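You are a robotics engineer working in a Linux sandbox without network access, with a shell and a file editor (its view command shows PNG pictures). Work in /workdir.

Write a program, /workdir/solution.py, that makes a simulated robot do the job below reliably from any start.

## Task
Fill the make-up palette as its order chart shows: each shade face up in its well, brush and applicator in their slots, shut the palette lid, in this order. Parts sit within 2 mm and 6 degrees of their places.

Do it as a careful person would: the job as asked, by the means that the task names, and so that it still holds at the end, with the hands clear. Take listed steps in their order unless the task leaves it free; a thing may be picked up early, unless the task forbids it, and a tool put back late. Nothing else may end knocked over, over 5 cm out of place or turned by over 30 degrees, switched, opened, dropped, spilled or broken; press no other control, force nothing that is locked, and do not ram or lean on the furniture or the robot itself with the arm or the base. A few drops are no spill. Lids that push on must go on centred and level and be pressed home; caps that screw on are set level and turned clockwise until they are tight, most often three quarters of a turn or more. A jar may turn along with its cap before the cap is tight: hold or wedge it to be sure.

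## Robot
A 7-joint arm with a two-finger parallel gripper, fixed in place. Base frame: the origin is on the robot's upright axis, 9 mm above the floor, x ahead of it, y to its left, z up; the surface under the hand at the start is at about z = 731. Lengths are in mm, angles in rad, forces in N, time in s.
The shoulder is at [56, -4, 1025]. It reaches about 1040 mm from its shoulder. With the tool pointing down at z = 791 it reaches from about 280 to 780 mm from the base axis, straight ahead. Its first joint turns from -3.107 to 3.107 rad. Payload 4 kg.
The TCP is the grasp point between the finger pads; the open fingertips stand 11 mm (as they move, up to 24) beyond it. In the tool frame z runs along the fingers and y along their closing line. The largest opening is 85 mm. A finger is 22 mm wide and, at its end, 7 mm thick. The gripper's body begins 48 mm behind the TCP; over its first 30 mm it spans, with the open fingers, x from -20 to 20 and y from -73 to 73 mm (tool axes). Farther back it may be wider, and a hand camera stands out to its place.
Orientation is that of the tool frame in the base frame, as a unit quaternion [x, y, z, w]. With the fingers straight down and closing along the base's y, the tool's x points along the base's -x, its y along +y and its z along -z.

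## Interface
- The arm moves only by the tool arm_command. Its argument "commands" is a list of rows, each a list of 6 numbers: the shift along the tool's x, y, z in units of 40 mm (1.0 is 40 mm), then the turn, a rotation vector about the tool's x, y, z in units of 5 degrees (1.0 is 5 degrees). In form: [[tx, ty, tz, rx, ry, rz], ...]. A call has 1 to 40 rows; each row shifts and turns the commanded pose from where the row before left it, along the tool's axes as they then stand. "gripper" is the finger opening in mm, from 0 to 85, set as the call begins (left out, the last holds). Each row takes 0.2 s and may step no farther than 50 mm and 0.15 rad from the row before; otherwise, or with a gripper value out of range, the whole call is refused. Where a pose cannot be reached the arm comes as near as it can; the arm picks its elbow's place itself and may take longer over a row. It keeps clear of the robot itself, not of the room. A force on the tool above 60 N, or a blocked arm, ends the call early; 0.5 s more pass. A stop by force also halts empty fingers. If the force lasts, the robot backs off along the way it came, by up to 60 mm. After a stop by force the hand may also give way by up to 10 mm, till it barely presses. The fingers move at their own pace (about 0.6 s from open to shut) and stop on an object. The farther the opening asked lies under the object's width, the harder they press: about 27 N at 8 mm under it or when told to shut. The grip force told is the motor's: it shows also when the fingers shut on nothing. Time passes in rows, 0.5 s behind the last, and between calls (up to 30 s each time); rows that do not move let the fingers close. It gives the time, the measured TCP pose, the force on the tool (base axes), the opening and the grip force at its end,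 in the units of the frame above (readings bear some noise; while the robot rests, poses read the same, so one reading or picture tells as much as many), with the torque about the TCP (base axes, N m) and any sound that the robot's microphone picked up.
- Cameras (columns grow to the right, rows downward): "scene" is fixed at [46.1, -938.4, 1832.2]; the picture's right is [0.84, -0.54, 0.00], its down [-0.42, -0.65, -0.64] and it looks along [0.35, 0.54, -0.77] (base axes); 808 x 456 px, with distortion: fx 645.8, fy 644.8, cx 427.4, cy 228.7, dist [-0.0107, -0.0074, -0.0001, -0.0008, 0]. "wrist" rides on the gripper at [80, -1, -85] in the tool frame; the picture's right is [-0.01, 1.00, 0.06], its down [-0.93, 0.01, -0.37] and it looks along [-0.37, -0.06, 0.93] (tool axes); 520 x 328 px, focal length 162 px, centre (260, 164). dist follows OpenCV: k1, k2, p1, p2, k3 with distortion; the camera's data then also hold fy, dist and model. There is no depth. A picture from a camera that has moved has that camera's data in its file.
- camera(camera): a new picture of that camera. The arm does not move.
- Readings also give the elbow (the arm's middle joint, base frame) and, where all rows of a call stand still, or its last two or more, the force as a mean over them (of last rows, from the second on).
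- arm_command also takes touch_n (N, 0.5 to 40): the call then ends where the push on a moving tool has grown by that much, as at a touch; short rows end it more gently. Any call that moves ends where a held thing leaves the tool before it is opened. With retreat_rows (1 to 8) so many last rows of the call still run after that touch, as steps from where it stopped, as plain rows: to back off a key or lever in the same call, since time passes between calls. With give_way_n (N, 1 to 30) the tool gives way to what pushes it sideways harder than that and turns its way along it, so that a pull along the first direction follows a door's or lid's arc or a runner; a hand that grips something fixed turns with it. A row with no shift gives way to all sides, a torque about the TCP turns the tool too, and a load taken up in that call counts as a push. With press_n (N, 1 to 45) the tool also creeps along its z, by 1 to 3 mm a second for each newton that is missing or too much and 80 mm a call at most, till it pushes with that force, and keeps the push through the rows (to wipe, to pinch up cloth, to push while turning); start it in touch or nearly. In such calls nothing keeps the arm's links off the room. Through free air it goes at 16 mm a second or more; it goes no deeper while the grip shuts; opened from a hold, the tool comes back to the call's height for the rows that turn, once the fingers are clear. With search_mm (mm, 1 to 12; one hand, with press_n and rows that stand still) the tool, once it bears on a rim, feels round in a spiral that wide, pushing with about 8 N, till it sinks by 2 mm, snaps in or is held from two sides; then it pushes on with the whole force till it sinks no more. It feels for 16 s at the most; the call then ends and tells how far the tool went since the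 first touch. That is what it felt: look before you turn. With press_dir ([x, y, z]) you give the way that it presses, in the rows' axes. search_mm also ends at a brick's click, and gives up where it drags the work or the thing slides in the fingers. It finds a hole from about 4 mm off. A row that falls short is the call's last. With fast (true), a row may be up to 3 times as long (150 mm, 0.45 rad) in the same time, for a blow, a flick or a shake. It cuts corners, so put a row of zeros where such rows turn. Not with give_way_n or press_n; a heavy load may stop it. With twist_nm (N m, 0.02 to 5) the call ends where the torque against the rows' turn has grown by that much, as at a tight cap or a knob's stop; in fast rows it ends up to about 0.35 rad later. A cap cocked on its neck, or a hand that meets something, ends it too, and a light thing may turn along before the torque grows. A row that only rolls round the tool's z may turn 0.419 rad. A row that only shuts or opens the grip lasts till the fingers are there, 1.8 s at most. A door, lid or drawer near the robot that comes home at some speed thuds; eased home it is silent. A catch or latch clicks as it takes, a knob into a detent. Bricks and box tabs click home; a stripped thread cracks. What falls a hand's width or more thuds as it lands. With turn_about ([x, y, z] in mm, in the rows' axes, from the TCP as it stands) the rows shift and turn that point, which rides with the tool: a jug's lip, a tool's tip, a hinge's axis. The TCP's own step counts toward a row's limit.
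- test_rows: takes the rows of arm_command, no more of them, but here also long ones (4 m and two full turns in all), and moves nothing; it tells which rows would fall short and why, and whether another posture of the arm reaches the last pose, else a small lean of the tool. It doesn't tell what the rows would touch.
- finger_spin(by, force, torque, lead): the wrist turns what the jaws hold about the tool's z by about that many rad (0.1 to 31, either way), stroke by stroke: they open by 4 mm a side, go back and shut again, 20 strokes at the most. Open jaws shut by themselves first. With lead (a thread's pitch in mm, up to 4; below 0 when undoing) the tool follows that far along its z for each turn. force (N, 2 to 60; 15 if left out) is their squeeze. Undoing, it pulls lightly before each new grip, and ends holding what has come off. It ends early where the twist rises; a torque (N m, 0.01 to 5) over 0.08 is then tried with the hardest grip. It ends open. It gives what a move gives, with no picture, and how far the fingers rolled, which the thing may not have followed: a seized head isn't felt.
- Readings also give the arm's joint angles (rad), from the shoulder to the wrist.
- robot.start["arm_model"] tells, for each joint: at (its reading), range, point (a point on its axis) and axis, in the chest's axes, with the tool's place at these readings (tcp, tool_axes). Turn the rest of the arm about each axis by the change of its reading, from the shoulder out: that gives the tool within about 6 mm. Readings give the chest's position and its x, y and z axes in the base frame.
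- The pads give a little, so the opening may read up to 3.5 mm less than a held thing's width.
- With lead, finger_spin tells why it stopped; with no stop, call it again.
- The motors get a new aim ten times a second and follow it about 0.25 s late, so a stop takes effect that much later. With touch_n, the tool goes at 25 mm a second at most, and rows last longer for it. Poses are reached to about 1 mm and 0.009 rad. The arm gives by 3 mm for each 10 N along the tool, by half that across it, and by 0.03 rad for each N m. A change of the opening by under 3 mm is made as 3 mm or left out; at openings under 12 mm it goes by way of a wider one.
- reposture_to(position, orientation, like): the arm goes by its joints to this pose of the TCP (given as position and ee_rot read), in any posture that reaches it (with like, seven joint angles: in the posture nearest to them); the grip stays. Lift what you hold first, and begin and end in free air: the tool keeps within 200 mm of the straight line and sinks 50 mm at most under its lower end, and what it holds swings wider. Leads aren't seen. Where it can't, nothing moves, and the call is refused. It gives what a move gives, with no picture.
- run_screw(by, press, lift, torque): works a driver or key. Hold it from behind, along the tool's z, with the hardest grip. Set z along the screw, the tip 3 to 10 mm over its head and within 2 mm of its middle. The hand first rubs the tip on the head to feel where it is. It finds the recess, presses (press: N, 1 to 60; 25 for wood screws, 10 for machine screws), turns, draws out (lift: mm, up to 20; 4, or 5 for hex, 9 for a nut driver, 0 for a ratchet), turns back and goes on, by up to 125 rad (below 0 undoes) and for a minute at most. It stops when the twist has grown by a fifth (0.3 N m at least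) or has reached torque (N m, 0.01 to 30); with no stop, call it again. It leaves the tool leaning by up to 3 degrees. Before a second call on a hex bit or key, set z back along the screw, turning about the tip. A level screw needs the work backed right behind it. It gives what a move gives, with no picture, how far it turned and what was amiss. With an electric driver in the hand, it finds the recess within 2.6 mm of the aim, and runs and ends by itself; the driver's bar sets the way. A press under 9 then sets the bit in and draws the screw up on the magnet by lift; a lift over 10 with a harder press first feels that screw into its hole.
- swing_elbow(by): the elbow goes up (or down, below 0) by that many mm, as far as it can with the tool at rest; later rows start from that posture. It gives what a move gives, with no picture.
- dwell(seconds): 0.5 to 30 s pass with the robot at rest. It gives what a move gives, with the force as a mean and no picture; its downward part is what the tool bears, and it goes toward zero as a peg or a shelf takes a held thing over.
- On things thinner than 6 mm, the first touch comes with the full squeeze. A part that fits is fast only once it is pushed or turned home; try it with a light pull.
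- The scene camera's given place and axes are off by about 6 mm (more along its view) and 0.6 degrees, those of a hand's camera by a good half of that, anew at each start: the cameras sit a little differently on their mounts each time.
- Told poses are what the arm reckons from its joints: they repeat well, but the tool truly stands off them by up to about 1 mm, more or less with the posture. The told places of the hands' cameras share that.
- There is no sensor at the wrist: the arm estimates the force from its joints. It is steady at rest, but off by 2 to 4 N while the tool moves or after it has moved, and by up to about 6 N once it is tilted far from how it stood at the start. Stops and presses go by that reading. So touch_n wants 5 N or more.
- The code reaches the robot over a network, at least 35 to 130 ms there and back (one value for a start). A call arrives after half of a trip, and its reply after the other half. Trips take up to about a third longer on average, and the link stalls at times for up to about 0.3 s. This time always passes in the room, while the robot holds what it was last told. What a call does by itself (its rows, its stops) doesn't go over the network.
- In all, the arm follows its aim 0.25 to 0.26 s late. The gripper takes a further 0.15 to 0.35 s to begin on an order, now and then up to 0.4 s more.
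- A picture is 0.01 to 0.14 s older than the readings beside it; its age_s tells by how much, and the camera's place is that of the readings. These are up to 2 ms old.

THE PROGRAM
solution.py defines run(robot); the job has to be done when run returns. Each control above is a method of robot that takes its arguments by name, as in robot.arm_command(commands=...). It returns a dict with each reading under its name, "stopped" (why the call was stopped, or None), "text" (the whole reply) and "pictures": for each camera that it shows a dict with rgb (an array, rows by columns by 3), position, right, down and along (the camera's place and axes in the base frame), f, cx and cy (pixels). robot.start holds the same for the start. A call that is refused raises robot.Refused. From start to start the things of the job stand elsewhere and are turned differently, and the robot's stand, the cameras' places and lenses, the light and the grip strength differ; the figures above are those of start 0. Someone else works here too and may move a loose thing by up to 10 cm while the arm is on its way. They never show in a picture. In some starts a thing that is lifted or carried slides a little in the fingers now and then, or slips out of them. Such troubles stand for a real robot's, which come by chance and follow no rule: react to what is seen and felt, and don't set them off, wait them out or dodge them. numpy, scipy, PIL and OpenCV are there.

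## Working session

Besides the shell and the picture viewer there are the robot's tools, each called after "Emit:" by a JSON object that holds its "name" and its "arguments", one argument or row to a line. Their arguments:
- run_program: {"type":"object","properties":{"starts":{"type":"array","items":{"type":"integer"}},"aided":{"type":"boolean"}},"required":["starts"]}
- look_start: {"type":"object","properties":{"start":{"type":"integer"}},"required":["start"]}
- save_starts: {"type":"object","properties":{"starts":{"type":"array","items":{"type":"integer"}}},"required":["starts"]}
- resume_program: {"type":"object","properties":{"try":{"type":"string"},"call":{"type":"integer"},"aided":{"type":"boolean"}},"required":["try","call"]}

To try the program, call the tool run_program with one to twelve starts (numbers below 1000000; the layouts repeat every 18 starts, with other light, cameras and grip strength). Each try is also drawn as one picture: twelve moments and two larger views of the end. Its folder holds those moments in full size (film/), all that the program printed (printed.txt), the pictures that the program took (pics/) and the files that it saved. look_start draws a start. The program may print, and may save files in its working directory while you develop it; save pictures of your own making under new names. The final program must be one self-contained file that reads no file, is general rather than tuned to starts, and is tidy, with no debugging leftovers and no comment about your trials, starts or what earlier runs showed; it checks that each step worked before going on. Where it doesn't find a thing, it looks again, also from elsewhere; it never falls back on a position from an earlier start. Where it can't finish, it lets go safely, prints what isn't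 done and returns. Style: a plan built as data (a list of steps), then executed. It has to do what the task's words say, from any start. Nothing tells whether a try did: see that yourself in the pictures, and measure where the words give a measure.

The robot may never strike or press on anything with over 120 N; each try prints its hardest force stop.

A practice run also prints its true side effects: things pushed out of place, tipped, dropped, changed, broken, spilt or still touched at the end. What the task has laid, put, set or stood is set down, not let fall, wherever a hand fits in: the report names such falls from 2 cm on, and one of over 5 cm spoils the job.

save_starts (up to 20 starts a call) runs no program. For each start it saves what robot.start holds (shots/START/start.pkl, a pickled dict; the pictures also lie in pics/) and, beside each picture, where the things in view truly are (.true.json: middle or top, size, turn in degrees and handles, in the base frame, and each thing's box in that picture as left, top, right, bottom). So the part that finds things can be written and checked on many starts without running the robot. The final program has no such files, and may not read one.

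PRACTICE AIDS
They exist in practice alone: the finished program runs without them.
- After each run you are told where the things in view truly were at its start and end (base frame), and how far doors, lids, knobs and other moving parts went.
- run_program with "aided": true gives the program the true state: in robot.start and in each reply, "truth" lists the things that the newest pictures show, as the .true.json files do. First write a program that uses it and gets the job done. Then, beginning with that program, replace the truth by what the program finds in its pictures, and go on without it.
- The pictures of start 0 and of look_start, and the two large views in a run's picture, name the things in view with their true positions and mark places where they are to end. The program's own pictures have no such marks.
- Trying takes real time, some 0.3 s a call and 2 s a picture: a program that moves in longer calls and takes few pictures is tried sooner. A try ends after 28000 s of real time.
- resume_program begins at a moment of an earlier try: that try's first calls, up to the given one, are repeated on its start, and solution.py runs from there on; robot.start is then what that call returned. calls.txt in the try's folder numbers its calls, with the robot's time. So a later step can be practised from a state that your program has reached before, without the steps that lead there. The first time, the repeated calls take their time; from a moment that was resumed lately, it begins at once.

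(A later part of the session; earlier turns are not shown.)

```bash
cd /workdir/dev && sed -n 160,215p p1*.py; cat p3*.py p4*.py p5*.py p6*.py
```

```text
    def size(self, kind):
        return self.scale * np.array(PART_SIZE[kind])

    def seat(self, well):
        """The middle of the top face of the part that sits in this well."""
        kind, a, b = WELLS[well]
        return self.point([a, b, PART_SIZE[kind][2] - WELL_DEPTH])

    def part_top(self, kind, point):
        """How high the top of a part is that lies flat at this place."""
        if self.case_gap(point) > 0:
            return self.table + self.size(kind)[2]
        seats = np.array([self.seat(i) for i, well in enumerate(WELLS) if well[0] == kind])
        if np.linalg.norm((seats - point)[:, :2], axis=1).min() < 4:
            return seats[0, 2]
        return self.centre[2] + self.size(kind)[2]

    def case_gap(self, points):
        return self.scale * box_gap(self.local(points)[..., :2], np.negative(CASE_HALF), CASE_HALF)

    def jig_gap(self, points):
        half = np.add(CASE_HALF, JIG_RIM)
        return self.scale * box_gap(self.local(points)[..., :2], -half, half)

    def hinge_gap(self, points):
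        ends = (HINGE, -CASE_HALF[1]), (HINGE, CASE_HALF[1])
        return self.scale * box_gap(self.local(points)[..., :2], *ends)

    def on_lid(self, angle, out, side=0.0, over=0.0):
        """The point `out` from the hinge and `over` the lid's inner side, with the lid at `angle`."""
        c, s = np.cos(angle), np.sin(angle)
        return self.point(np.stack(np.broadcast_arrays(
            HINGE - out * c + over * s, side, out * s + over * c), -1))


def spot_palette(views):
    """Rough place of the palette: a pink plate in a dark frame. Gives it with a score up to 2."""
    grid = Grid((250, -650), (950, 650), 4.0)
    lab, _ = mosaic(views, grid.points(TABLE_GUESS + CASE_TOP))
    dark = np.clip((56 - lab[..., 0]) / 10, 0, 1) * (lab[..., 0] > 20) * (lab[..., 1] < 4)
    pink = np.clip(lab[..., 1] / 5, 0, 1) * (lab[..., 1] < 20) * (lab[..., 2] < 14)
    offsets = Grid((-160, -160), (161, 161), grid.cell).points(0.0)
    best = (-np.inf, None)
    for yaw, scale in itertools.product(np.arange(-90, 90, 3) * DEG, (0.92, 1.0, 1.08)):
        beyond = (np.abs(turned(offsets, -yaw)[..., :2]) / scale - CASE_HALF).max(-1)
        inside, frame, around = (((beyond > a) & (beyond <= b)).astype(np.float32)
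                                 for a, b in ((-99, 0), (2, 12), (20, 32)))
        inside, frame, around = (m / m.sum() for m in (inside, frame, around))
        score = (cv2.filter2D(pink.astype(np.float32), -1, inside - frame)
                 + cv2.filter2D(dark.astype(np.float32), -1, frame - around))
        spot = np.unravel_index(score.argmax(), score.shape)
        if score[spot] > best[0]:
            centre = at_height(grid.xy[spot], TABLE_GUESS + CASE_TOP)
            facing = yaw if heading(yaw) @ centre > 0 else wrap(yaw + np.pi)
            best = (score[spot], Palette(centre, facing, scale))
    return best[1], best[0]


# --------------------------------------------------------------------------------------- chart

@dataclass
class Chart:
    """The order chart: a drawing of the palette, hinge side up, on a leaning board."""
    centre: np.ndarray
    yaw: float
    slope: float
    scale: float

    @property
    def axes(self):
        return Rotation.from_euler("ZY", [self.yaw, -self.slope]).as_matrix()

    def point(self, local):
        return self.centre + self.scale * np.asarray(local, float) @ self.axes.T

    def local(self, points):
        return (points - self.centre) @ self.axes / self.scale

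    def hides(self, points):
        local = self.local(points)
        return (local[..., 2] < 3) & (np.abs(local[..., 1]) < CHART_HALF_WIDTH + 10)


def chart_discs(view, guess):
    """The drawn round wells that a view shows: their places in the drawing and their pixels."""
    wells = np.array([(a, b, 0.0) for kind, a, b in WELLS if kind == "round"])
    grid = Grid((-130, -240), (130, 240), 1.5)
    lab, _ = mosaic([view], guess.point(grid.points(0.0)))
    discs = np.array([at_height(grid.xy[spot], 0.0)
                      for _, spot, _ in find_pans(lab, grid.cell, "round", 0.6)]).reshape(-1, 3)
    best = (6, None, None)
    for middle, zoom in itertools.product(discs, np.arange(0.75, 1.3, 0.05)):
        gaps = np.linalg.norm((middle + zoom * (wells - wells.mean(0)))[:, None] - discs, axis=-1)
        hit = gaps.min(1) < 10
        if hit.sum() > best[0]:
            best = (hit.sum(), wells[hit], view.project(guess.point(discs[gaps.argmin(1)[hit]])))
    return best[1:]


def find_chart(views, palette):
    """The chart behind the palette, or None unless two views show its round wells."""
    guess = Chart(palette.centre + turned([300, 0, 105], palette.yaw), palette.yaw, 60 * DEG, 1.65)
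    sightings = [(view, *chart_discs(view, guess)) for view in views]
    sightings = [sighting for sighting in sightings if sighting[1] is not None]
    if len(sightings) < 2:
        return None
    prior = np.r_[guess.centre, guess.yaw, guess.slope, guess.scale]
    doubt = np.array([100, 100, 100, 0.3, 0.2, 0.2])

    def misses(values):
        chart = Chart(values[:3], *values[3:])
        return np.concatenate([(view.project(chart.point(wells)) - pixels).ravel()
                               for view, wells, pixels in sightings] + [(values - prior) / doubt])

    fit = least_squares(misses, prior, x_scale=doubt, loss="soft_l1")
    return Chart(fit.x[:3], *fit.x[3:]) if np.median(np.abs(fit.fun)) < 2 else None


def read_order(views, chart):
    """The shades of body and tip that the chart shows in each well, or None if one is hidden."""
    order = []
    for kind, a, b in WELLS:
        lab, count = mosaic(views, chart.point(colour_spots(kind) + [a, b, 0]))
        if count.min() == 0:
            return None
        order.append(shade(np.median(lab, axis=1)))
    return np.array(order)


# ----------------------------------------------------------------------------------- obstacles

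def flat_pixels(views, level):
    """For each view, the pixels that show something low: the other views agree on its colour."""
    grid = Grid((100, -850), (1050, 850), 4.0)
    floor = grid.points(level)
    usual, count = mosaic(views, floor)
    agrees = [view.sees(floor)
              & (np.linalg.norm(shade(view.colours(floor)) - shade(usual), axis=-1) < 6)
              for view in views]
    flat = np.sum(agrees, axis=0) >= np.maximum(3, 0.75 * count)
    pixels = np.dstack(np.indices(views[0].rgb.shape[:2])[::-1])
    return [(flat & agree)[grid.index(view.on_plane(pixels, level * UP))]
            for view, agree in zip(views, agrees)]


class Room:
    """The tall things that the hand keeps clear of: the lid, the chart and whatever else stands
    on the table. The last is the space through which no view shows the table or a flat thing."""

    CELL, LOW, HIGH = 6.0, 54.0, 200.0

    def __init__(self, views, palette, chart, lid, parts):
        self.palette, self.chart, self.lid = palette, chart, lid
        self.grid = Grid((100, -850), (1050, 850), self.CELL)
        floor = self.grid.points(palette.table)

        def carve(cells, height, see_through):
            cells = cells.copy()
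            for view, image in zip(views, see_through):
                cells[cells] = sample(image, view.project(floor[cells] + height * UP)) < 0.5
            return cells

        bare = [is_bare(view.lab) for view in views]
        flat = np.logical_or(bare, flat_pixels(views, palette.table + 7))
        bare, flat = ([cv2.erode(np.float32(mask), disc(1)) * view.open_pixels(4.0)
                       for view, mask in zip(views, masks)] for masks in (bare, flat))
        covered = (np.any([view.sees(floor) for view in views], axis=0) & ~chart.hides(floor)
                   & (np.linalg.norm(self.grid.xy, axis=-1) > 320) & (palette.jig_gap(floor) > 10))
        for part in parts:
            covered &= part.gap(floor, palette.scale) > 10
        solid = []
        for height in np.arange(0, self.HIGH + 60, self.CELL):
            covered = carve(covered, height, bare) & (height <= self.HIGH)
            solid.append(carve(covered, height, flat) if height > 15 else covered)
        things, _ = ndimage.label(np.dstack(solid))
        high = np.bincount(things[..., int(self.LOW / self.CELL):].ravel(), minlength=things.max() + 1)
        self.distance = (ndimage.distance_transform_edt((things == 0) | (high[things] < 8)) - 1) * self.CELL

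    def things_gap(self, points):
        height = points[..., 2] - self.palette.table
        level = np.clip(height / self.CELL, 0, self.distance.shape[2] - 1)
        return self.distance[(*self.grid.index(points), level.astype(int))]

    def lid_gap(self, points):
        """A lid that leans back may sink on to its stop, so it takes up that whole sector."""
        local = self.palette.local(points) - [HINGE, 0, 0]
        last = LID_STOP if self.lid > 100 * DEG else self.lid + 3 * DEG
        angle = np.clip(np.arctan2(local[..., 0], local[..., 2]) + np.pi / 2, self.lid - DEG, last)
        c, s = np.cos(angle), np.sin(angle)
        in_lid = np.stack([local[..., 2] * s - local[..., 0] * c, local[..., 1],
                           local[..., 0] * s + local[..., 2] * c], -1)
        return self.palette.scale * box_gap(in_lid, (0, -CASE_HALF[1], 0),
                                            (CLASP[0] + 2, CASE_HALF[1], LID_THICKNESS))

    def chart_gap(self, points):
        local = self.chart.local(points)
        height = points[..., 2] - self.chart.point([CHART_TOP, 0, 0])[2]
        return np.maximum(height, self.chart.scale * np.maximum(
            local[..., 2], np.abs(local[..., 1]) - CHART_HALF_WIDTH)) - 3

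    def clearance(self, poses, opening, laden=False):
        """For each pose, the hand's least distance from anything tall."""
        poses = np.atleast_2d(poses)
        points = (hand_points(int(opening), laden) @ tool_axes(poses).transpose(0, 2, 1)
                  + poses[:, None, :3])
        return np.min([gap(points) for gap in (self.things_gap, self.lid_gap, self.chart_gap)],
                      axis=(0, 2))


# ----------------------------------------------------------------------------------------- arm

class Arm:
    """Moves the tool between poses. `aim` is the commanded pose, `at` the measured one."""

    def __init__(self, robot):
        self.robot, self.lens = robot, Lens()
        self.aim = np.zeros(6)
        self.read(robot.start)
        self.aim = self.at.copy()
        model = robot.start["arm_model"]
        joints = np.array(model["point"], float)
        self.shoulder = robot.start["chest position"] + at_height(joints[0], joints[1, 2])
        self.span = np.linalg.norm(joints[[3, 5]] - joints[[1, 3]], axis=1).sum()
        self.wrist = np.linalg.norm(model["tcp"] - joints[5])

    def read(self, reply):
        axes = Rotation.from_quat(reply["ee_rot"]).as_matrix() @ FINGERS_DOWN
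        yaw, tilt, roll = Rotation.from_matrix(axes).as_euler("ZYX")
        self.at = pose(reply["position"], self.aim[3] + wrap(yaw - self.aim[3]), -tilt, roll)
        self.width, self.joints = reply["width"], np.array(reply["joint angles"], float)
        self.reply = reply

    def bearing(self, point):
        return np.arctan2(point[..., 1] - self.shoulder[1], point[..., 0] - self.shoulder[0])

    @property
    def easy_way(self):
        """The sense of yaw in which the last joint has the most room."""
        return -np.sign(self.joints[2])

    def reaches(self, poses):
        offset = poses[..., :3] - self.wrist * tool_axes(poses)[..., 2] - self.shoulder
        stretch = np.linalg.norm(offset, axis=-1) / self.span
        yaw = self.easy_way * (poses[..., 3] - np.arctan2(offset[..., 1], offset[..., 0]))
        elbow = 2 * np.arccos(stretch.clip(max=1))
        return (stretch > 0.34) & (stretch < 0.985) & (np.abs(yaw - 0.6 * elbow) < 2.75)

    def move(self, *targets, step=45.0, turn=0.14, **options):
        """Go through the poses in straight lines. False if something ended the move early."""
        path = line_through([self.aim, *targets], step, turn)
        path = np.vstack([path, path[-1:]])
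        axes = tool_axes(path)
        shifts = np.einsum("nji,nj->ni", axes[:-1], np.diff(path[:, :3], axis=0))
        turns = Rotation.from_matrix(axes[:-1].transpose(0, 2, 1) @ axes[1:]).as_rotvec()
        rows = np.hstack([shifts / 40, turns / (5 * DEG)]).tolist()
        for first in range(0, len(rows), 40):
            stretch = path[first:first + 41]
            reply = self.robot.arm_command(commands=rows[first:first + 40], **options)
            self.aim = stretch[len(stretch) // 2]
            self.read(reply)
            self.aim = stretch[-1]
            if reply["stopped"] or "out of reach" in reply["text"]:
                line = line_through(stretch, 0.1, 0.002)
                gaps = np.linalg.norm((line - self.at) * [1, 1, 1, 50, 50, 50], axis=1)
                self.aim = line[gaps.argmin()] if gaps.min() < 3 else self.at.copy()
                return False
        return True

    def go(self, *targets, **options):
        if not self.move(*targets, **options):
            raise Trouble(self.reply["stopped"] or "a pose is out of reach")

    def feel_down(self, depth, step=2.0):
        """Sink by up to `depth`. True if the tool touched something."""
        arrived = self.move(shifted(self.aim, -depth * UP), step=step, touch_n=6)
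        if not arrived and not self.reply["stopped"]:
            raise Trouble("a pose is out of reach")
        return not arrived

    def press(self, force):
        """Push along the tool with this force, from a touch, and then ease off."""
        self.read(self.robot.arm_command(commands=[[0.0] * 6] * 10, press_n=force))
        self.aim = shifted(self.aim, (self.at[2] - self.aim[2] - ARM_GIVE * force) * UP)
        self.go(shifted(self.aim, (ARM_GIVE * force + 16) * UP), step=8.0)
        self.renew_aim()

    def grip(self, opening):
        """Set the opening and wait until the fingers are there or held up."""
        for _ in range(4):
            before = self.width
            self.read(self.robot.arm_command(commands=[[0.0] * 6], gripper=float(opening)))
            if min(abs(self.width - opening), abs(self.width - before)) < 0.5:
                break

    def reposture(self, target, like):
        try:
            reply = self.robot.reposture_to(
                position=target[:3].tolist(), like=[float(angle) for angle in like],
                orientation=Rotation.from_matrix(tool_axes(target)).as_quat().tolist())
        except self.robot.Refused:
            return False
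        self.aim = target
        self.read(reply)
        if reply["stopped"]:
            self.aim = self.at.copy()
        return not reply["stopped"]

    def renew_aim(self):
        """Rows are relative, so stops blur the commanded pose; this sets it exactly again."""
        self.reposture(self.aim, self.joints)

    def free_wrist(self):
        """Take a posture in which the last joint can turn far both ways."""
        side = np.sign(self.joints[6])
        for place in ([450, 0, 1050], [520, 0, 1080], [430, 130, 1050], [430, -130, 1050]):
            for k in (side, -side):
                like = [-0.8 * k, 0.7, -1.6 * k, 1.55, -2.45 * k, -1.6, -0.8 * k]
                if self.reposture(pose(place), like) and abs(self.joints[6]) < 1.4:
                    return
            self.move(pose(place))
        raise Trouble("the arm finds no posture that frees its wrist")

    def look(self):
        picture = self.robot.camera(camera="wrist")["pictures"]["wrist"]
        return View(picture, self.at, self.width, self.lens)


# ------------------------------------------------------------------------------ motion planning

HOVER = 32.0        # parts are carried this high: clear of flat things, and no long fall
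LID_JAWS = 38.0     # the opening in which the lid's edge rides loosely
LID_AJAR = 62 * DEG     # led to here, the lid stays up and leaves room behind the palette
LID_DOWN = 24 * DEG     # from here on, the lid can be pressed shut from above


@dataclass
class Grasp:
    pose: np.ndarray        # where the open fingertips meet what the part lies on
    width: float
    opening: float
    twist: float            # the hand's yaw against that of a square hold
    square: bool            # held so, the part can go straight into its well


def has_room(arm, room, low, opening, need):
    """Whether the hand can work at a low pose and has free air above it."""
    column = np.array([shifted(low, rise * UP) for rise in (0, 16, HOVER, 55, 80, 110)])
    return arm.reaches(column[:3]).all() and room.clearance(column, opening).min() >= need


def find_route(arm, room, goal, opening, laden):
    """Poses that lead to the goal in reach and clear of everything, or None. Where the straight
    line is blocked, trees of random steps grow from both ends; a load stays low if it can."""
    ends = np.array([arm.aim, goal])
    tight = room.clearance(ends, opening, laden)

    def distances(poses, other):
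        return np.linalg.norm((poses - other) * [1, 1, 1, 80, 160, 160], axis=-1)

    def advance(start, target):
        """The last clear pose on the line to the target, and whether it is the target."""
        poses = line_through([start, target], 10.0, 0.09)
        need = (tight + 0.1 * distances(poses[:, None], ends)).min(1).clip(max=14) - 1.5
        good = arm.reaches(poses) & (room.clearance(poses, opening, laden) >= need)
        good[0] = True
        return poses[good.argmin() - 1], good.all()

    def straighten(path):
        if len(path) == 1:
            return []
        last = next((k for k in range(len(path) - 1, 1, -1) if advance(path[0], path[k])[1]), 1)
        return [path[last]] + straighten(path[last:])

    if advance(*ends)[1]:
        return [goal]
    low = np.r_[ends[:, :2].min(0) - 200, ends[:, 2].min(), ends[:, 3].min() - 0.7, 0, 0]
    high = np.r_[ends[:, :2].max(0) + 200, ends[:, 2].max(), ends[:, 3].max() + 0.7, 0.4, 0]
    random, trees = np.random.default_rng(0), ([[ends[0]]], [[ends[1]]])
    for count in range(900):
        target = random.uniform(low, shifted(high, (0 if laden and count < 500 else 150) * UP))
        for tree, stride in ((trees[count % 2], 70), (trees[1 - count % 2], 2000)):
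            gaps = distances(np.array([path[-1] for path in tree]), target)
            path = tree[gaps.argmin()]
            share = stride / max(gaps.min(), stride)
            target, arrived = advance(path[-1], path[-1] + share * (target - path[-1]))
            if np.array_equal(target, path[-1]):
                break
            tree.append(path + [target])
        else:
            if arrived:
                return straighten(line_through(trees[0][-1] + trees[1][-1][-2::-1], 40.0, 0.4))
    return None


def holds(kind):
    """How the jaws can sit on a part: their yaw against it, and their shift along themselves."""
    if kind == "round":
        return itertools.product(np.arange(24) * 15 * DEG, (0, 7, -7))
    shifts = {"oblong": ((0, 8, -8, 18, -18), (0, 12, -12)),
              "tool": ((-3, 5, -11, 13, -19), (0, 8, -8))}[kind]
    return [(quarter * np.pi / 2, shift if quarter < 2 else -shift)
            for quarter in range(4) for shift in shifts[quarter % 2]]


def grasps(arm, room, part, clutter, missed, detour):
    """Ways to take a part, the best first. `clutter` are points of flat things around it,
    `missed` the grasps that have not worked, and `detour` is the cost of having to grip anew."""
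    palette, bearing = room.palette, arm.bearing(part.centre)
    length, width, _ = palette.size(part.kind)
    on_case = palette.case_gap(part.centre) < 0
    floor = at_height(part.centre, palette.centre[2] if on_case else palette.table)
    gaps = part.gap(clutter, palette.scale)
    clutter = clutter[(gaps > 5) & (gaps < 40)]
    lies_free = (palette.jig_gap(part.centre) > width / 2 - 3
                 and (part.kind != "tool" or np.sum((gaps > 4) & (gaps < 7)) < 4))
    options = []
    for (turn, shift), tilt, spare in itertools.product(
            holds(part.kind), np.array([0, 8, 16, 24, 32, -12, -24]) * DEG, (15, 8)):
        middle = bearing + 0.6 * arm.easy_way
        yaw = middle + wrap(part.yaw + turn - middle)
        twist = {"round": 0, "oblong": turn % np.pi, "tool": turn}[part.kind]
        across = length if abs(np.sin(twist)) > 0.5 else width
        tips = pose(floor + (shift + 9 * tilt) * heading(yaw) + 11 * abs(np.sin(tilt)) * UP, yaw, tilt)
        square = lies_free and tilt == 0 and twist == 0 and abs(shift) < length / 5
        grasp = Grasp(behind_tips(tips, across + spare), across, across + spare, wrap(twist), square)
        near = np.abs(turned(clutter - tips[:3], -yaw)[:, :2])
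        crowd = np.sum(box_gap(near, (0, 0), (11, grasp.opening / 2 + 7)) < 3)
        tried = sum(np.linalg.norm(other.pose[:3] - grasp.pose[:3]) < 12
                    and abs(wrap(other.pose[3] - yaw, np.pi)) < 0.4 for other in missed)
        cost = (abs(yaw - (bearing + palette.yaw) / 2) + 5 * abs(tilt) + detour * (not square)
                + abs(shift) / 10 + (spare < 15) + 3 * np.log1p(crowd) + 3 * tried)
        options.append((cost, grasp))
    queue = [(cost + extra, need, grasp) for cost, grasp in options for need, extra in ((12, 0), (5, 4))]
    for _, need, grasp in sorted(queue, key=lambda entry: entry[0]):
        if has_room(arm, room, grasp.pose, grasp.opening, need):
            yield grasp


def drags(arm, room, part, clutter):
    """Ways to slide a part under a fingertip: the pose on its top, and the pull."""
    scale, bearing = room.palette.scale, arm.bearing(part.centre)
    clutter = clutter[part.gap(clutter, scale) > 5]
    spot = part.centre - (0 if part.kind == "tool" else 6) * heading(bearing)
    leans = sorted(itertools.product((0, 30, -30, 75, -75), (0, 18, 28, 36), (0, 20, -20)),
                   key=lambda lean: np.abs(lean) @ (0.3, 1, 1))
    for swerve in np.array([0, 30, -30, 60, -60, 90, -90, 135, -135, 180]) * DEG:
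        pulls = np.outer(np.linspace(0, -70, 5), heading(bearing + swerve))
        if np.all(part.gap(clutter - pulls[:, None], scale) > 2):
            for yaw, tilt, roll in np.array(leans) * DEG:
                tips = spot + 11 * (tilt > 0) * turned([np.cos(tilt), 0, np.sin(tilt)], bearing + yaw)
                start = behind_tips(pose(tips, bearing + yaw, tilt, roll), 0)
                if all(has_room(arm, room, shifted(start, pull), 0, 6) for pull in pulls):
                    yield start, pulls[-1]


def lid_pose(arm, palette, angle, hook=0.0):
    """The pose in which the open jaws straddle the lid's edge, beside the clasp.
    Behind a lid that leans back, the far finger reaches deeper by `hook`."""
    way = arm.easy_way
    lean = np.interp(angle, [30 * DEG, 95 * DEG], [30 * DEG, 12 * DEG])
    slant = np.clip((np.pi / 2 - angle - lean) / (45 * DEG), -1, 1)
    out = LID_LENGTH + hook * min(slant, 0)
    edge = pose(palette.on_lid(angle, out, 45 * way, LID_THICKNESS / 2),
                palette.yaw + way * np.pi / 2, 0, -way * lean)
    return shifted(edge, tool_axes(edge) @ [0, -9 * way * slant, 14 - fingertip(LID_JAWS)])
```

```bash
cd /workdir/dev && sed -n 1,330p p7*.py
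```

```text
# ----------------------------------------------------------------------------------------- job

# Bearing (degrees), distance and tilt (degrees) of the poses from which the table is surveyed.
SURVEY = ((0, 420, 0), (45, 420, 0), (42, 660, 15), (14, 660, 15), (-14, 660, 15),
          (-42, 660, 15), (-45, 420, 0))
SECOND_SURVEY = ((-60, 540, 5), (-28, 540, 5), (0, 560, 5), (28, 540, 5), (60, 540, 5))
# Distance back, height and tilt (degrees) of the poses from which a part is looked at.
CLOSE_LOOKS = ((-35, 130, 0), (0, 150, 5), (0, 180, 12), (40, 180, 20), (80, 200, 28),
               (130, 190, 34))
SQUEEZE = 5.0               # the opening asked for lies so far under a part's width
FINGER_ROOM = (22.0, 9.5)   # what a finger needs beside a well to let go
# Shifts, along and across the jaws, by which a part that is held up feels for its well.
NUDGES = ((-1.3, 0, 0), (0, 1.2, 0), (1.3, 0, 0), (0, -1.2, 0), (-2.8, 0, 0), (2.8, 0, 0))


class Job:
    def __init__(self, robot):
        self.arm = Arm(robot)
        self.views, self.close_views = [], []
        self.palette = self.chart = self.order = self.room = None
        self.parts, self.filled = [], set()
        self.fixtures, self.spots, self.used_spots = None, None, []
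        self.held, self.grasp, self.missed = None, None, []
        self.trim = np.zeros(3)  # where the wells are felt, against where they are seen
        self.lead = 0.0         # from the TCP along the jaws to the middle of the held part
        self.hang = 0.0         # from the TCP down to the underside of the held part

    # ---- getting to know the table

    def free_wrist(self):
        self.arm.free_wrist()

    def survey(self, stations):
        for bearing, span, tilt in stations:
            point = at_height(span * heading(bearing * DEG), TABLE_GUESS + 280)
            self.travel(pose(point, bearing * DEG, tilt * DEG), 85)
            yield self.arm.look()

    def look_from(self, ahead, left, height, yaw=0, tilt=0):
        """A picture from a pose that is given against the palette, with its angles in degrees."""
        point = self.palette.centre + turned([ahead, left, height], self.palette.yaw)
        self.travel(pose(point, self.palette.yaw + yaw * DEG, tilt * DEG), 85)
        return self.arm.look()

    def find_palette(self):
        """Find the empty palette, and calibrate the camera on its wells."""
        wells = range(len(WELLS))
        for stations in (SURVEY, SECOND_SURVEY):
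            self.views += self.survey(stations)
            self.arm.lens.tint = table_tint(self.views)
            self.palette, score = spot_palette(self.views)
            if score < 0.6:
                continue
            close = [self.look_from(10, 0, 200)]
            self.palette, _, _ = fit_palette(close, self.palette, wells, (8, 6, 4, 2), 3)
            close += [self.look_from(*station) for station in
                      ((-35, 0, 130, -65), (-35, 0, 130, 65), (-25, 0, 130, 0, 25), (-10, 0, 75))]
            self.views, self.close_views = self.views + close, close
            self.palette, agree, count = fit_palette(close, self.palette, wells,
                                                     (8, 6, 4, 2.5, 1.5, 1.5), 11)
            note("palette", self.palette, score, agree, count, self.arm.lens, true("palette case"))
            if agree > 0.75 and count > 1500:
                return
            self.arm.lens.mount[:] = 0
            self.arm.go(shifted(self.arm.aim, 150 * UP))
        raise Trouble("the palette is not to be seen")

    def read_chart(self):
        for left, tilt in ((-90, 30), (90, 30), (0, 40), (-170, 35), (170, 35)):
            self.views.append(self.look_from(40, left, 240, 0, tilt))
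            self.chart = find_chart(self.views, self.palette)
            self.order = self.chart and read_order(self.views, self.chart)
            if self.order is not None and left >= 0:
                return
        raise Trouble("the order chart cannot be read")

    def take_stock(self):
        """Find the parts, the lid's angle, what stands in the way and where there is free table."""
        palette = self.palette
        lid = find_lid(self.views, palette, 60 * DEG, 130 * DEG) or 108 * DEG
        grid = Grid((230, -720), (930, 740), 2.0)
        parts = find_parts(self.views, grid, palette, self.chart, self.order)
        self.room = Room(self.views, palette, self.chart, lid,
                         [part for part in parts if part.doubt < 10])
        self.parts = [part for part in parts if self.in_the_clear(part)]
        sure = [part for part in self.parts
                if part.doubt < 11 or part is self.best(part.well, self.parts)]
        points, lab = top_view(self.views, grid, palette)
        fixed = np.all([part.gap(points, palette.scale) > 10 for part in sure]
                       + [palette.jig_gap(points) > -10, ~is_bare(lab)], axis=0)
        self.fixtures = cKDTree(grid.xy[fixed])
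        known = [part.centre for part in sure] + list(palette.point(box_outline(100, 140)[0]))
        spots = Grid((300, -600), (750, 600), 20.0).points(palette.table).reshape(-1, 3)
        self.spots = spots[Delaunay(np.array(known)[:, :2]).find_simplex(spots[:, :2]) >= 0]
        note("lid", lid / DEG, true("palette lid"), self.chart, *[f"\n{p}" for p in self.parts])

    def feel_palette(self):
        """Touch the case's rim, and calibrate again, so that sight and touch agree on heights."""
        self.open_lid()
        arm, seen = self.arm, self.palette
        self.travel(pose(seen.point([-20, -87, 0]) + (fingertip(0) + 14) * UP, seen.yaw), 0)
        touched = arm.feel_down(22)
        felt = replace(seen, centre=at_height(seen.centre, arm.at[2] - fingertip(0)))
        self.rise()
        if not touched or abs(felt.table - seen.table) > 6:
            raise Trouble("the palette is not felt where it was seen")
        self.palette, _, _ = fit_palette(self.close_views, felt, range(len(WELLS)), (4, 2.5, 1.5), 10)
        self.room.palette = self.palette
        note("rim", seen, self.palette, arm.lens)

    # ---- moving about

    def travel(self, goal, opening=None):
        if not self.try_travel(goal, opening):
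            raise Trouble("there is no clear way for the hand")

    def try_travel(self, goal, opening=None):
        """Go to a pose round all that is in the way; with an `opening`, the hand is empty."""
        arm, laden = self.arm, opening is None
        route = [goal] if self.room is None else find_route(
            arm, self.room, goal, arm.width if laden else opening, laden)
        if route is None:
            return False
        if not laden and abs(opening - arm.width) > 1:
            arm.grip(opening)
        note("route", np.array(route)[:, :3].round().tolist())
        arm.go(*route, step=25.0 if laden else 40.0, turn=0.1 if laden else 0.14)
        return True

    def rise(self, height=HOVER):
        self.arm.go(shifted(self.arm.aim, height * UP), step=12.0)

    # ---- finding a part

    def best(self, well, parts):
        return min((part for part in parts if part.well == well),
                   key=lambda part: part.doubt, default=None)

    def in_the_clear(self, part):
        return self.room.things_gap(at_height(part.centre, self.palette.table + 20)) > 0

    def take_note(self, view, centre, reach):
        """Bring the list of parts up to date with what a view shows around a place."""
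        grid = Grid(centre - reach - 30, centre + reach + 30, 1.5 if reach < 200 else 2.0)
        seen = find_parts([view], grid, self.palette, self.chart, self.order)

        def shown(part):
            outline = part.point(part_outline(part.kind, 3.0)[0], self.palette.scale)
            return np.abs(part.centre - centre)[:2].max() < reach and view.sees(outline).all()

        seen = [part for part in seen if shown(part) and self.in_the_clear(part)]
        self.parts = seen + [part for part in self.parts if not shown(part)]
        return seen

    def look_at(self, point, swing):
        """A view of a place on the table, from as close as there is room for, or None."""
        for (back, height, tilt), turn in itertools.product(CLOSE_LOOKS, (swing, 0)):
            yaw = self.arm.bearing(point) + turn
            goal = pose(at_height(point - back * heading(yaw), self.palette.table + height),
                        yaw, tilt * DEG)
            if (self.arm.reaches(goal) and self.room.clearance(goal, 85) > 15
                    and self.try_travel(goal, min(self.arm.width, 50))):
                self.arm.grip(85)
                return self.arm.look()
        return None

    def leads(self, well):
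        """Places where a part may be: where it last was, then wherever it shows from higher up."""
        stations, known = SURVEY + SECOND_SURVEY, self.best(well, self.parts)
        if known:
            yield known.centre
            span = np.clip(np.linalg.norm(known.centre[:2]) - 40, 400, 620)
            stations = ((self.arm.bearing(known.centre) / DEG, span, 5),) + stations
        for view in self.survey(stations):
            seen = self.take_note(view, view.on_plane(view.centre, self.palette.centre), 300)
            yield from (part.centre for part in seen if part.well == well)

    def inspect(self, well, place, swing):
        """Follow up a lead. Gives the well's part, or None, and a close view of it."""
        for _ in range(3):
            view = self.look_at(place, swing)
            part = view and self.best(well, self.take_note(view, place, 130))
            note("locate", well, part)
            if not part:
                break
            if np.linalg.norm(part.centre - place) < 45:
                fitted, agree = fit_part([view], part, self.palette.scale,
                                         (4, 4, 0.1, 0.2, 0.01, 0.01), (3, 2))
                note("fitted", fitted, agree, true(NAMES[well]))
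                if agree > 0.4:
                    part.centre, part.yaw = fitted.centre, fitted.yaw
                return part, view
            place = part.centre
        return None, None

    def locate(self, well):
        """The part for a well, and a new close view of it. A faint likeness is believed only
        where nothing better turns up."""
        faint = []
        for place, swing in zip(self.leads(well), itertools.cycle((0, 45 * DEG, -45 * DEG))):
            part, view = self.inspect(well, place, swing)
            if part and part.doubt < 17:
                return part, view
            if part:
                faint.append(part)
        for lead in sorted(faint, key=lambda part: part.doubt):
            part, view = self.inspect(well, lead.centre, 0)
            if part:
                return part, view
        raise Trouble("the part is not to be seen")

    # ---- handling a part

    def obstacles_near(self, part, view):
        """Points of the flat things that the fingers should not come down on."""
        palette = self.palette
        others = [other for other in self.parts if other is not part and other.well not in self.filled]
        others += [Part(WELLS[i][0], palette.seat(i), palette.yaw) for i in self.filled]
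        points = [other.point(part_outline(other.kind, grow)[0], palette.scale)
                  for other in others for grow in (0, -3)]
        cells, lab = top_view([view], Grid(part.centre - 99, part.centre + 99, 1.5), palette)
        # Away from what the survey showed, a dim patch is the hand's own shadow.
        shadow = np.where(self.fixtures.query(cells[..., :2])[0] < 12, 15, 26)
        points.append(cells[~is_bare(lab, shadow) & (palette.case_gap(cells) > 0)])
        if palette.case_gap(part.centre) > 0:
            points.append(palette.point(box_outline(*CASE_HALF, spacing=1.0)[0]))
        return np.vstack(points)

    def hover_over(self, options):
        """Bring the open hand over the first grasp that it can get to. Gives that, or None."""
        for grasp in itertools.islice(options, 12):
            if self.try_travel(shifted(grasp.pose, HOVER * UP), grasp.opening):
                note("grasp", grasp)
                return grasp
        return None

    def drag_out(self, part, clutter):
        """Slide a part that no grasp can get at to a better place, under a light fingertip."""
        arm = self.arm
        for start, pull in itertools.islice(drags(arm, self.room, part, clutter), 12):
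            if self.try_travel(shifted(start, HOVER * UP), 0):
                arm.feel_down(HOVER + 6, step=2.5)
                note("drag", start[:3], start[3:] / DEG, arm.at[2] - start[2], pull)
                if arm.at[2] > start[2] - 3:
                    pressed = shifted(arm.aim, -2 * UP)
                    arm.move(pressed, shifted(pressed, pull), step=4.0, touch_n=25)
                    part.centre = part.centre + pull
                self.rise()
                return
        raise Trouble("the hand has no room at the part")

    def hemmed_in(self, well):
        """Whether a seated neighbour leaves no room for a finger beside this well."""
        kind, a, b = WELLS[well]
        along, across = np.divide(FINGER_ROOM, self.palette.scale)
        return any(abs(a - a2) < (along + PART_SIZE[kind2][0]) / 2
                   and abs(b - b2) < across + (PART_SIZE[kind][1] + PART_SIZE[kind2][1]) / 2
                   for kind2, a2, b2 in (WELLS[i] for i in self.filled - {well}))

    def pick(self, part, grasp):
        """Feel for the surface beside the part, then grip at a known height over it and lift."""
        arm = self.arm
        _, width, height = self.palette.size(part.kind)
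        self.missed.append(grasp)
        if not arm.feel_down(HOVER + 8, step=2.5):
            raise Trouble("there is no table under the fingers")
        floor, raised = arm.at[2] - fingertip(grasp.opening), arm.at[2] - grasp.pose[2] > 2.5
        note("floor", arm.at[2] - grasp.pose[2])
        if raised and len(self.missed) == 1:
            raise Trouble("a finger came down on something beside the part")
        square = grasp.square and not raised and self.lid_is_open()
        overlap = 3.0 if self.hemmed_in(part.well) else 0.57 * height

        def close(across, tips):
            arm.go(shifted(arm.aim, (floor + tips + fingertip(across) - arm.aim[2]) * UP))
            arm.grip(max(across - SQUEEZE, 0))
            return -3.5 < arm.width - across < 2.5

        self.grasp = replace(grasp, square=square)
        caught = close(grasp.width, height - overlap if square else 0.5)
        if part.kind == "tool" and 2 < arm.width < (width + height) / 2:
            self.grasp = replace(grasp, width=height, square=False)
            arm.grip(grasp.opening)
            caught = close(height, width - 3.5 - WELL_DEPTH * (self.palette.case_gap(part.centre) < 0))
        note("pick", arm.width, self.grasp.width, floor - self.palette.table, true(NAMES[part.well]))
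        if not caught:
            arm.grip(grasp.opening)
            raise Trouble("the fingers did not close on the part")
        self.held, self.hang, self.missed = part, arm.at[2] - floor, []
        self.lead = (part.centre - arm.at[:3]) @ heading(arm.at[3])
        self.rise()

    def let_go(self, margin):
        """Open the fingers, and note that the part is now between them."""
        arm = self.arm
        arm.grip(max(arm.width, self.grasp.width) + margin)
        tips = arm.at[:3] + fingertip(arm.width) * tool_axes(arm.at)[:, 2]
        self.held.centre = at_height(tips, self.palette.part_top(self.held.kind, tips))
        self.held = None

    def set_aside(self):
        """Set the held part down on free table, from where it can be taken squarely.
        A tool that stood on its edge is leaned over, so that it ends up flat."""
        arm, room, palette, grasp = self.arm, self.room, self.palette, self.grasp
        gaps = np.min([self.fixtures.query(self.spots[:, :2])[0], palette.jig_gap(self.spots)]
                      + [part.gap(self.spots, palette.scale)
                         for part in self.parts if part is not self.held], axis=0)
        way = sum(np.linalg.norm(self.spots - end, axis=1) for end in (arm.aim[:3], palette.centre))
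        worn = sum(np.linalg.norm(self.spots - spot, axis=1) < 45 for spot in self.used_spots)
        cost = way / 40 + 12 * worn - gaps.clip(max=65)
        tilt = grasp.pose[4]
        lean = 45 * DEG if grasp.width < palette.size("tool")[1] - 1 and tilt == 0 else 0.0
        for spot, sense in itertools.product(self.spots[np.argsort(cost)[:80]],
                                             (arm.easy_way, -arm.easy_way)):
            twist = wrap(grasp.twist - sense) + sense
            yaw = arm.bearing(spot) + twist / 2 + arm.easy_way * abs(twist) / 8
            down, again = (behind_tips(pose(spot + 4 * UP, *angles), grasp.width)
                           for angles in ((yaw, tilt, sense * lean), (yaw - twist,)))
            if (all(has_room(arm, room, p, grasp.opening, 15) for p in (down, again))
                    and (palette.local(spot)[0] < 0 or abs(palette.local(spot)[1]) > 190)
                    and self.try_travel(shifted(down, HOVER * UP))):
                arm.feel_down(HOVER + 12, step=2.5)
                note("aside", true(NAMES[self.held.well]))
                self.used_spots.append(spot)
                self.let_go(3.3 if lean else 9)
                arm.go(shifted(arm.aim, -15 * tool_axes(arm.aim)[:, 2]), step=4.0)
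                self.rise()
                return
```

```bash
cd /workdir/dev && sed -n 331,620p p7*.py; cat devlog.py
```

```text
        raise Trouble("there is no free table to set the part down on")

    def refit_palette(self, views):
        """The case has play in its jig, so its place is measured again for every part."""
        empty = [i for i in range(len(WELLS)) if i not in self.filled]
        palette, agree, count = fit_palette(views, self.palette, empty, (4, 2.5, 1.5), 3)
        note("refit", palette, agree, count, true("palette case"))
        if agree > 0.5 and count > 30:
            self.palette = self.room.palette = palette

    def insert(self, well):
        """Line the held part up with its well by sight, lower it in and let go."""
        arm, part, scale = self.arm, self.held, self.palette.scale
        rim, height, depth = self.palette.centre[2], self.palette.size(part.kind)[2], WELL_DEPTH * scale
        tips = 0.4 + (height - depth if self.hemmed_in(well) else 0)
        low, high = rim + max(self.hang - depth, fingertip(arm.width) + tips), rim + self.hang + 15
        self.travel(pose(at_height(self.palette.seat(well), high), self.palette.yaw))
        for _ in range(2):
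            view = arm.look()
            self.refit_palette([view])
            top = arm.at[:3] + self.lead * heading(arm.at[3]) + (height - self.hang) * UP
            lead = self.lead + slide_in_jaws(view, Part(part.kind, top, arm.at[3]), scale)
            note("held", well, lead - self.lead, 0, 0, 0, 1, top, true(NAMES[well]))
            place = self.palette.seat(well) - lead * heading(self.palette.yaw) + self.trim
            arm.go(pose(at_height(place, high - 7), arm.aim[3] + self.palette.yaw - arm.at[3]), step=4.0)
            if self.feel_into_well(low):
                note("in", arm.at[2] - low, turned(self.trim, -self.palette.yaw), true(NAMES[well]))
                self.let_go(3.3)
                self.rise()
                return
            self.rise(high - arm.aim[2])
        raise Trouble("the part does not go into its well")

    def feel_into_well(self, low):
        """Sink to `low`. Where the part is held up, feel round for the well, and aim better next time."""
        arm, middle = self.arm, self.arm.aim
        deep_enough = low + max(0.8, 0.45 * (self.palette.centre[2] + self.hang - low))
        low -= max(arm.at[2] - middle[2], 0)
        arm.feel_down(middle[2] - low, step=1.5)
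        note("down", arm.at[2] - low)
        if arm.at[2] < deep_enough:
            return True
        for nudge in turned(NUDGES, middle[3]):
            for _ in range(3):
                before = arm.at[2]
                arm.go(pose(at_height(middle[:3] + nudge, max(low, before - 1.8)), middle[3]), step=0.8)
                note("nudge", turned(nudge, -middle[3]), arm.at[2] - low)
                if arm.at[2] < deep_enough:
                    self.trim = np.clip(self.trim + 0.4 * nudge, -1.5, 1.5)
                    return True
                if arm.at[2] > before - 1:
                    break
        return False

    def feel_seat(self, well):
        """Whether a light touch finds a part's top as low as it is in its well."""
        top = pose(self.palette.seat(well) + fingertip(0) * UP, self.palette.yaw)
        self.travel(shifted(top, 14 * UP), 0)
        self.arm.feel_down(17, step=1.5)
        proud = self.arm.at[2] - top[2]
        note("proud", proud)
        self.rise()
        return abs(proud) < 1.4

    def check_seats(self, wells):
        """Look at these wells from two sides, and feel where the look leaves a doubt.
        Those whose part sits flat in them count as filled."""
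        self.open_lid()
        left = np.mean([WELLS[i][2] for i in wells]) / 2
        views = [self.look_from(22, left + side, 70) for side in (-40, 40)]
        self.filled |= set(wells)
        self.refit_palette(views)
        palette = self.palette
        for well in wells:
            kind = WELLS[well][0]
            seat = Part(kind, palette.seat(well), palette.yaw)
            doubt = (3, 3, 0.05, 0.1, 0.002, 0.002) if kind == "tool" else (3, 3, 2, 0.1, 0.15, 0.15)
            seen, agree = fit_part(views, seat, palette.scale, doubt)
            proud = seen.point(part_outline(kind)[0], palette.scale)[:, 2].max() - seat.centre[2]
            colours = mosaic(views, seat.point(colour_spots(kind), palette.scale))[0]
            unlike = np.linalg.norm(self.order[well] - shade(np.median(colours, axis=1)), axis=-1).max()
            note("seat", well, turned(seen.centre - seat.centre, -palette.yaw), np.array([seen.yaw - seat.yaw, seen.pitch, seen.bank]) / DEG, proud, agree, unlike, true(NAMES[well]))
            there = agree > 0.3 and unlike < 12 and np.linalg.norm((seen.centre - seat.centre)[:2]) < 4
            plain = (kind != "tool" and unlike < 6.5 and -1.5 < proud < 2.5
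                     and np.hypot(seen.pitch, seen.bank) < 4 * DEG)
            if not (there and (plain or self.feel_seat(well))):
                self.filled.discard(well)

    def recover(self):
        """Get back to an empty hand in free air, whatever went wrong."""
        arm = self.arm
        if self.room and arm.aim[2] < self.palette.table + 62:
            arm.move(shifted(arm.aim, (self.palette.table + 62 - arm.aim[2]) * UP), step=12.0)
        arm.renew_aim()
        if self.held and arm.width < self.grasp.width - 3.5:
            self.let_go(9)
        if self.held:
            try:
                self.set_aside()
            except Trouble:
                if self.held:
                    arm.move(shifted(arm.aim, (self.palette.table - arm.aim[2]) * UP), step=4.0, touch_n=6)
                    self.let_go(9)
                    arm.move(shifted(arm.aim, 45 * UP), step=12.0)

    def take(self, well):
        """Get a square hold of a well's part. One that is hard to get at is first moved to free
        table, with the lid swung out of the way if need be. False if the part is in its well."""
        for attempt in range(5):
            part, view = self.locate(well)
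            self.arm.renew_aim()
            if np.linalg.norm((part.centre - self.palette.seat(well))[:2]) < 4:
                self.check_seats([well])
                if well in self.filled:
                    return False
            clutter = self.obstacles_near(part, view)
            grasp = self.hover_over(grasps(self.arm, self.room, part, clutter, self.missed,
                                           detour=2 + 3 * attempt))
            if grasp:
                self.pick(part, grasp)
                if self.grasp.square:
                    self.used_spots = []
                    return True
                self.set_aside()
                self.open_lid()
            elif self.lid_is_open() and self.palette.hinge_gap(part.centre) < 250:
                self.swing_lid(LID_AJAR)
            else:
                self.drag_out(part, clutter)
        raise Trouble("the part cannot be taken squarely")

    def fill(self, well):
        if self.take(well):
            self.insert(well)
            self.check_seats([well])
        if well not in self.filled:
            raise Trouble("the part does not sit in its well")

    def check_all(self, *kinds):
        """Look over all the wells of these kinds, and put right what has come out."""
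        wells = [i for i, well in enumerate(WELLS) if well[0] in kinds]
        self.check_seats(wells)
        for well in wells:
            if well not in self.filled:
                self.fill(well)

    # ---- the lid

    def lid_is_open(self):
        return self.room.lid > 107 * DEG

    def open_lid(self):
        for _ in range(3):
            if self.lid_is_open():
                return
            self.swing_lid(121 * DEG)
        raise Trouble("the lid does not stay open")

    def measure_lid(self):
        """Look down on the lid's clasp from two or three places."""
        room, views = self.room, []
        expected, room.lid = room.lid, max(room.lid, LID_AJAR)
        over = lid_pose(self.arm, self.palette, room.lid)
        for back in (0, 45, 90):
            self.travel(shifted(over, 70 * UP - back * heading(self.palette.yaw)), LID_JAWS)
            views.append(self.arm.look())
            angle = back and find_lid(views, self.palette, expected - 12 * DEG, expected + 20 * DEG)
            if angle:
                break
        angle = angle or find_lid(views, self.palette, 0.0, 130 * DEG)
        note("lid", angle and angle / DEG, true("palette lid"))
        if angle is None and expected > LID_DOWN:
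            raise Trouble("the lid's clasp is not to be seen")
        room.lid = expected if angle is None else max(angle, 0.0)

    def swing_lid(self, angle):
        """Lead the lid's edge round to an angle, loosely between the fingers."""
        arm, room = self.arm, self.room
        self.measure_lid()
        if room.lid < LID_DOWN:
            return
        angles = np.linspace(room.lid, angle, int(abs(angle - room.lid) / (3 * DEG)) + 2)
        arc = np.array([lid_pose(arm, self.palette, a, hook=7) for a in angles])
        astride = lid_pose(arm, self.palette, room.lid)
        self.travel(shifted(astride, -40 * tool_axes(astride)[:, 2]), LID_JAWS)
        if arm.move(astride, step=4.0, touch_n=7):
            arm.move(*arc, touch_n=25)
            room.lid = angles[np.linalg.norm((arc - arm.at)[:, :3], axis=1).argmin()]
        if room.lid < LID_DOWN:
            arm.go(shifted(arm.aim, turned([-14, 0, 1], self.palette.yaw)), step=1.5)
            self.rise(110)
        else:
            arm.go(shifted(arm.aim, -45 * tool_axes(arm.aim)[:, 2]), step=8.0)
        self.measure_lid()

    def lower_lid(self):
        """Ease the lid down until it rests on its catch."""
        if self.room.lid > LID_DOWN:
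            self.swing_lid(10 * DEG)
        if self.room.lid > LID_DOWN:
            raise Trouble("the lid did not come down")

    def latch_lid(self):
        """Press on the lid behind its clasp, harder each time, until a touch finds it down."""
        self.lower_lid()
        arm, palette = self.arm, self.palette
        shut = pose(palette.point([-52, 0, LID_THICKNESS]) + fingertip(0) * UP, palette.yaw)
        height = 25 + LID_LENGTH * np.tan(self.room.lid)
        self.travel(shifted(shut, height * UP), 0)
        arm.feel_down(height + 5, step=1.5)
        if arm.at[2] < shut[2] - 2.5:
            self.room.lid = LID_AJAR
            self.rise()
            raise Trouble("the lid is not felt on the case")
        for force in (14, 26, 36, 45):
            arm.press(force)
            arm.feel_down(arm.aim[2] - shut[2] + 5, step=1.5)
            note("latch", force, arm.at[2] - shut[2], true("palette lid"))
            if arm.at[2] < shut[2] + 1.5:
                return
        raise Trouble("the lid's catch does not take")

    def stand_clear(self):
        self.arm.go(shifted(self.arm.aim, 160 * UP))


def describe(well):
    kind, a, b = WELLS[well]
    row = "hinge-side" if a > 0 else "front" if a < 0 else "middle"
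    if kind == "round":
        return f"fill the {row} {'left' if b > 30 else 'right' if b < 0 else 'centre'} round well"
    return f"fill the {row} {'tool slot' if kind == 'tool' else 'oblong well'}"


@dataclass
class Step:
    name: str
    method: object
    arguments: tuple = ()
    tries: int = 3
    vital: bool = True      # if not, a later step takes up what this one leaves undone


def make_plan():
    def fills(*kinds):
        return [Step(describe(i), Job.fill, (i,), tries=8, vital=False)
                for i, well in enumerate(WELLS) if well[0] in kinds]

    return [Step("free the wrist", Job.free_wrist),
            Step("find the palette", Job.find_palette),
            Step("read the order chart", Job.read_chart),
            Step("find the parts", Job.take_stock),
            Step("feel the palette's height", Job.feel_palette),
            *fills("oblong", "round"),
            Step("have all shades in their wells", Job.check_all, ("oblong", "round"), tries=8),
            *fills("tool"),
            Step("have all parts in their places", Job.check_all, tuple(PART_SIZE), tries=8),
            Step("lower the lid", Job.lower_lid),
            Step("press the lid shut", Job.latch_lid),
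            Step("move the hand clear", Job.stand_clear)]


def carry_out(job, step, faults):
    """Try a step until it has worked. Gives what went wrong last if it never has."""
    for _ in range(step.tries):
        try:
            step.method(job, *step.arguments)
            return None
        except faults as fault:
            reason = str(fault)
            note("TROUBLE", reason); print("trouble", step.arguments, reason[:50])
        with suppress(*faults):
            job.recover()
    return reason


def run(robot):
    job, plan = Job(robot), make_plan()
    for number, step in enumerate(plan):
        note("STEP", step.name)
        reason = carry_out(job, step, (Trouble, robot.Refused))
        if reason and step.vital:
            undone = [describe(i) for i in range(len(WELLS)) if i not in job.filled]
            undone += [later.name for later in plan[number:] if later.vital]
            print(f"Could not {step.name}: {reason}.\nNot done: {'; '.join(undone)}.")
            return
    print("The palette is filled and shut.")


import pickle as _pickle, traceback as _tb
np.set_printoptions(precision=2, suppress=True, linewidth=200)
_run = run
class _Robot:
    def __init__(s, r):
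        s.r = r; s.start = r.start; s.Refused = r.Refused; s.log = [r.start]; s.last = r.start; s.n = 0; s.f = open('dev.txt', 'w')
        s.truth = {t['name']: t for t in r.start.get('truth', [])}
    def __getattr__(s, name):
        def call(**kw):
            try:
                d = getattr(s.r, name)(**kw)
            except s.r.Refused as e:
                note('REFUSED', name, str(e)[:200]); raise
            s.n += 1
            s.truth.update({t['name']: t for t in d.get('truth', [])})
            if name == 'camera':
                d['at'] = s.last; _snap(len(s.log)); s.log.append(d); note('   #%d picture %d' % (s.n, len(s.log) - 1))
            elif 'position' in d:
                s.last = d
                extra = {k: v for k, v in d.items() if k not in s.start and not k.startswith(('joints allow', 'mean force', 'stopped in'))}
                note('   #%d' % s.n, name[:4], len(kw.get('commands', [])), {k: round(v, 1) for k, v in kw.items() if np.isscalar(v)}, 't', d['clock'], d['position'], 'w', d['width'], 'F', d['ft_force'], 'q7', round(d['joint angles'][6], 1), (d['stopped'] or '')[8:50], 'SHORT' if 'out of reach' in d['text'] else '', extra or '')
            return d
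        return call
def note(*a):
    print(*a, file=_R.f, flush=True)
def true(name):
    return _R.truth.get(name)
def run(robot):
    global _R
    _R = _Robot(robot)
    try:
        _run(_R)
    except Exception:
        print(_tb.format_exc()); note(_tb.format_exc())
    finally:
        _pickle.dump(_R.log, open('log.pkl', 'wb'))
        if _J: _pickle.dump(_STATE, open('state.pkl', 'wb'))
NAMES=['pink blusher','brown bronzer']+[n+' eyeshadow' for n in 'cream pink teal orange purple black gold red brown'.split()]+['eye brush','sponge applicator']
def true(name):
    t = _R.truth.get(name)
    return t and 'TRUE %s' % [t.get(k) for k in (('now',) if 'now' in t else ('centre', 'yaw', 'tilt'))]

_J = []; _STATE = {}
_init = Job.__init__
def _jinit(self, robot):
    _init(self, robot); _J.append(self)
Job.__init__ = _jinit
def _snap(n):
    if _J:
        j = _J[0]; p = j.palette
        _STATE[n] = dict(mount=j.arm.lens.mount.copy(), tint=j.arm.lens.tint.copy(), palette=p and (p.centre.copy(), p.yaw, p.scale), hang=j.hang, filled=set(j.filled), order=j.order, held=j.held and j.held.well, chart=j.chart and (j.chart.centre, j.chart.yaw, j.chart.slope, j.chart.scale), aim=j.arm.aim.copy())
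Part.__repr__ = lambda p: 'P(%s %s y%.1f w%d d%.1f p%.1f b%.1f)' % (p.kind, p.centre.round(1), p.yaw / DEG, p.well, p.doubt, p.pitch / DEG, p.bank / DEG)
Palette.__repr__ = lambda p: 'Pal(%s y%.2f s%.3f)' % (p.centre.round(1), p.yaw / DEG, p.scale)
Grasp.__repr__ = lambda g: 'G(%s %s w%.1f o%.0f tw%.0f %s)' % (g.pose[:3].round(1), (g.pose[3:] / DEG).round(), g.width, g.opening, g.twist / DEG, bool(g.square))
def note(*a):
    print(*[round(float(x), 2) if isinstance(x, (float, np.floating)) else x for x in a], file=_R.f, flush=True)

_plan = make_plan
def make_plan():
    p = _plan()
    return p if ONLY is None else p[:5] + [s for w in ONLY for s in p if s.arguments == (w,)] + (p[-3:] if 'lid' in ONLY else [])

_hover = Job.hover_over; _dragged = set()
def _jhover(self, options):
    w = len(self.filled)
    if ONLY and 'drag' in ONLY and w not in _dragged:
        return None
    return _hover(self, options)
_drag = Job.drag_out
def _jdrag(self, part, clutter):
    _dragged.add(len(self.filled)); _drag(self, part, clutter)
Job.hover_over = _jhover; Job.drag_out = _jdrag
```

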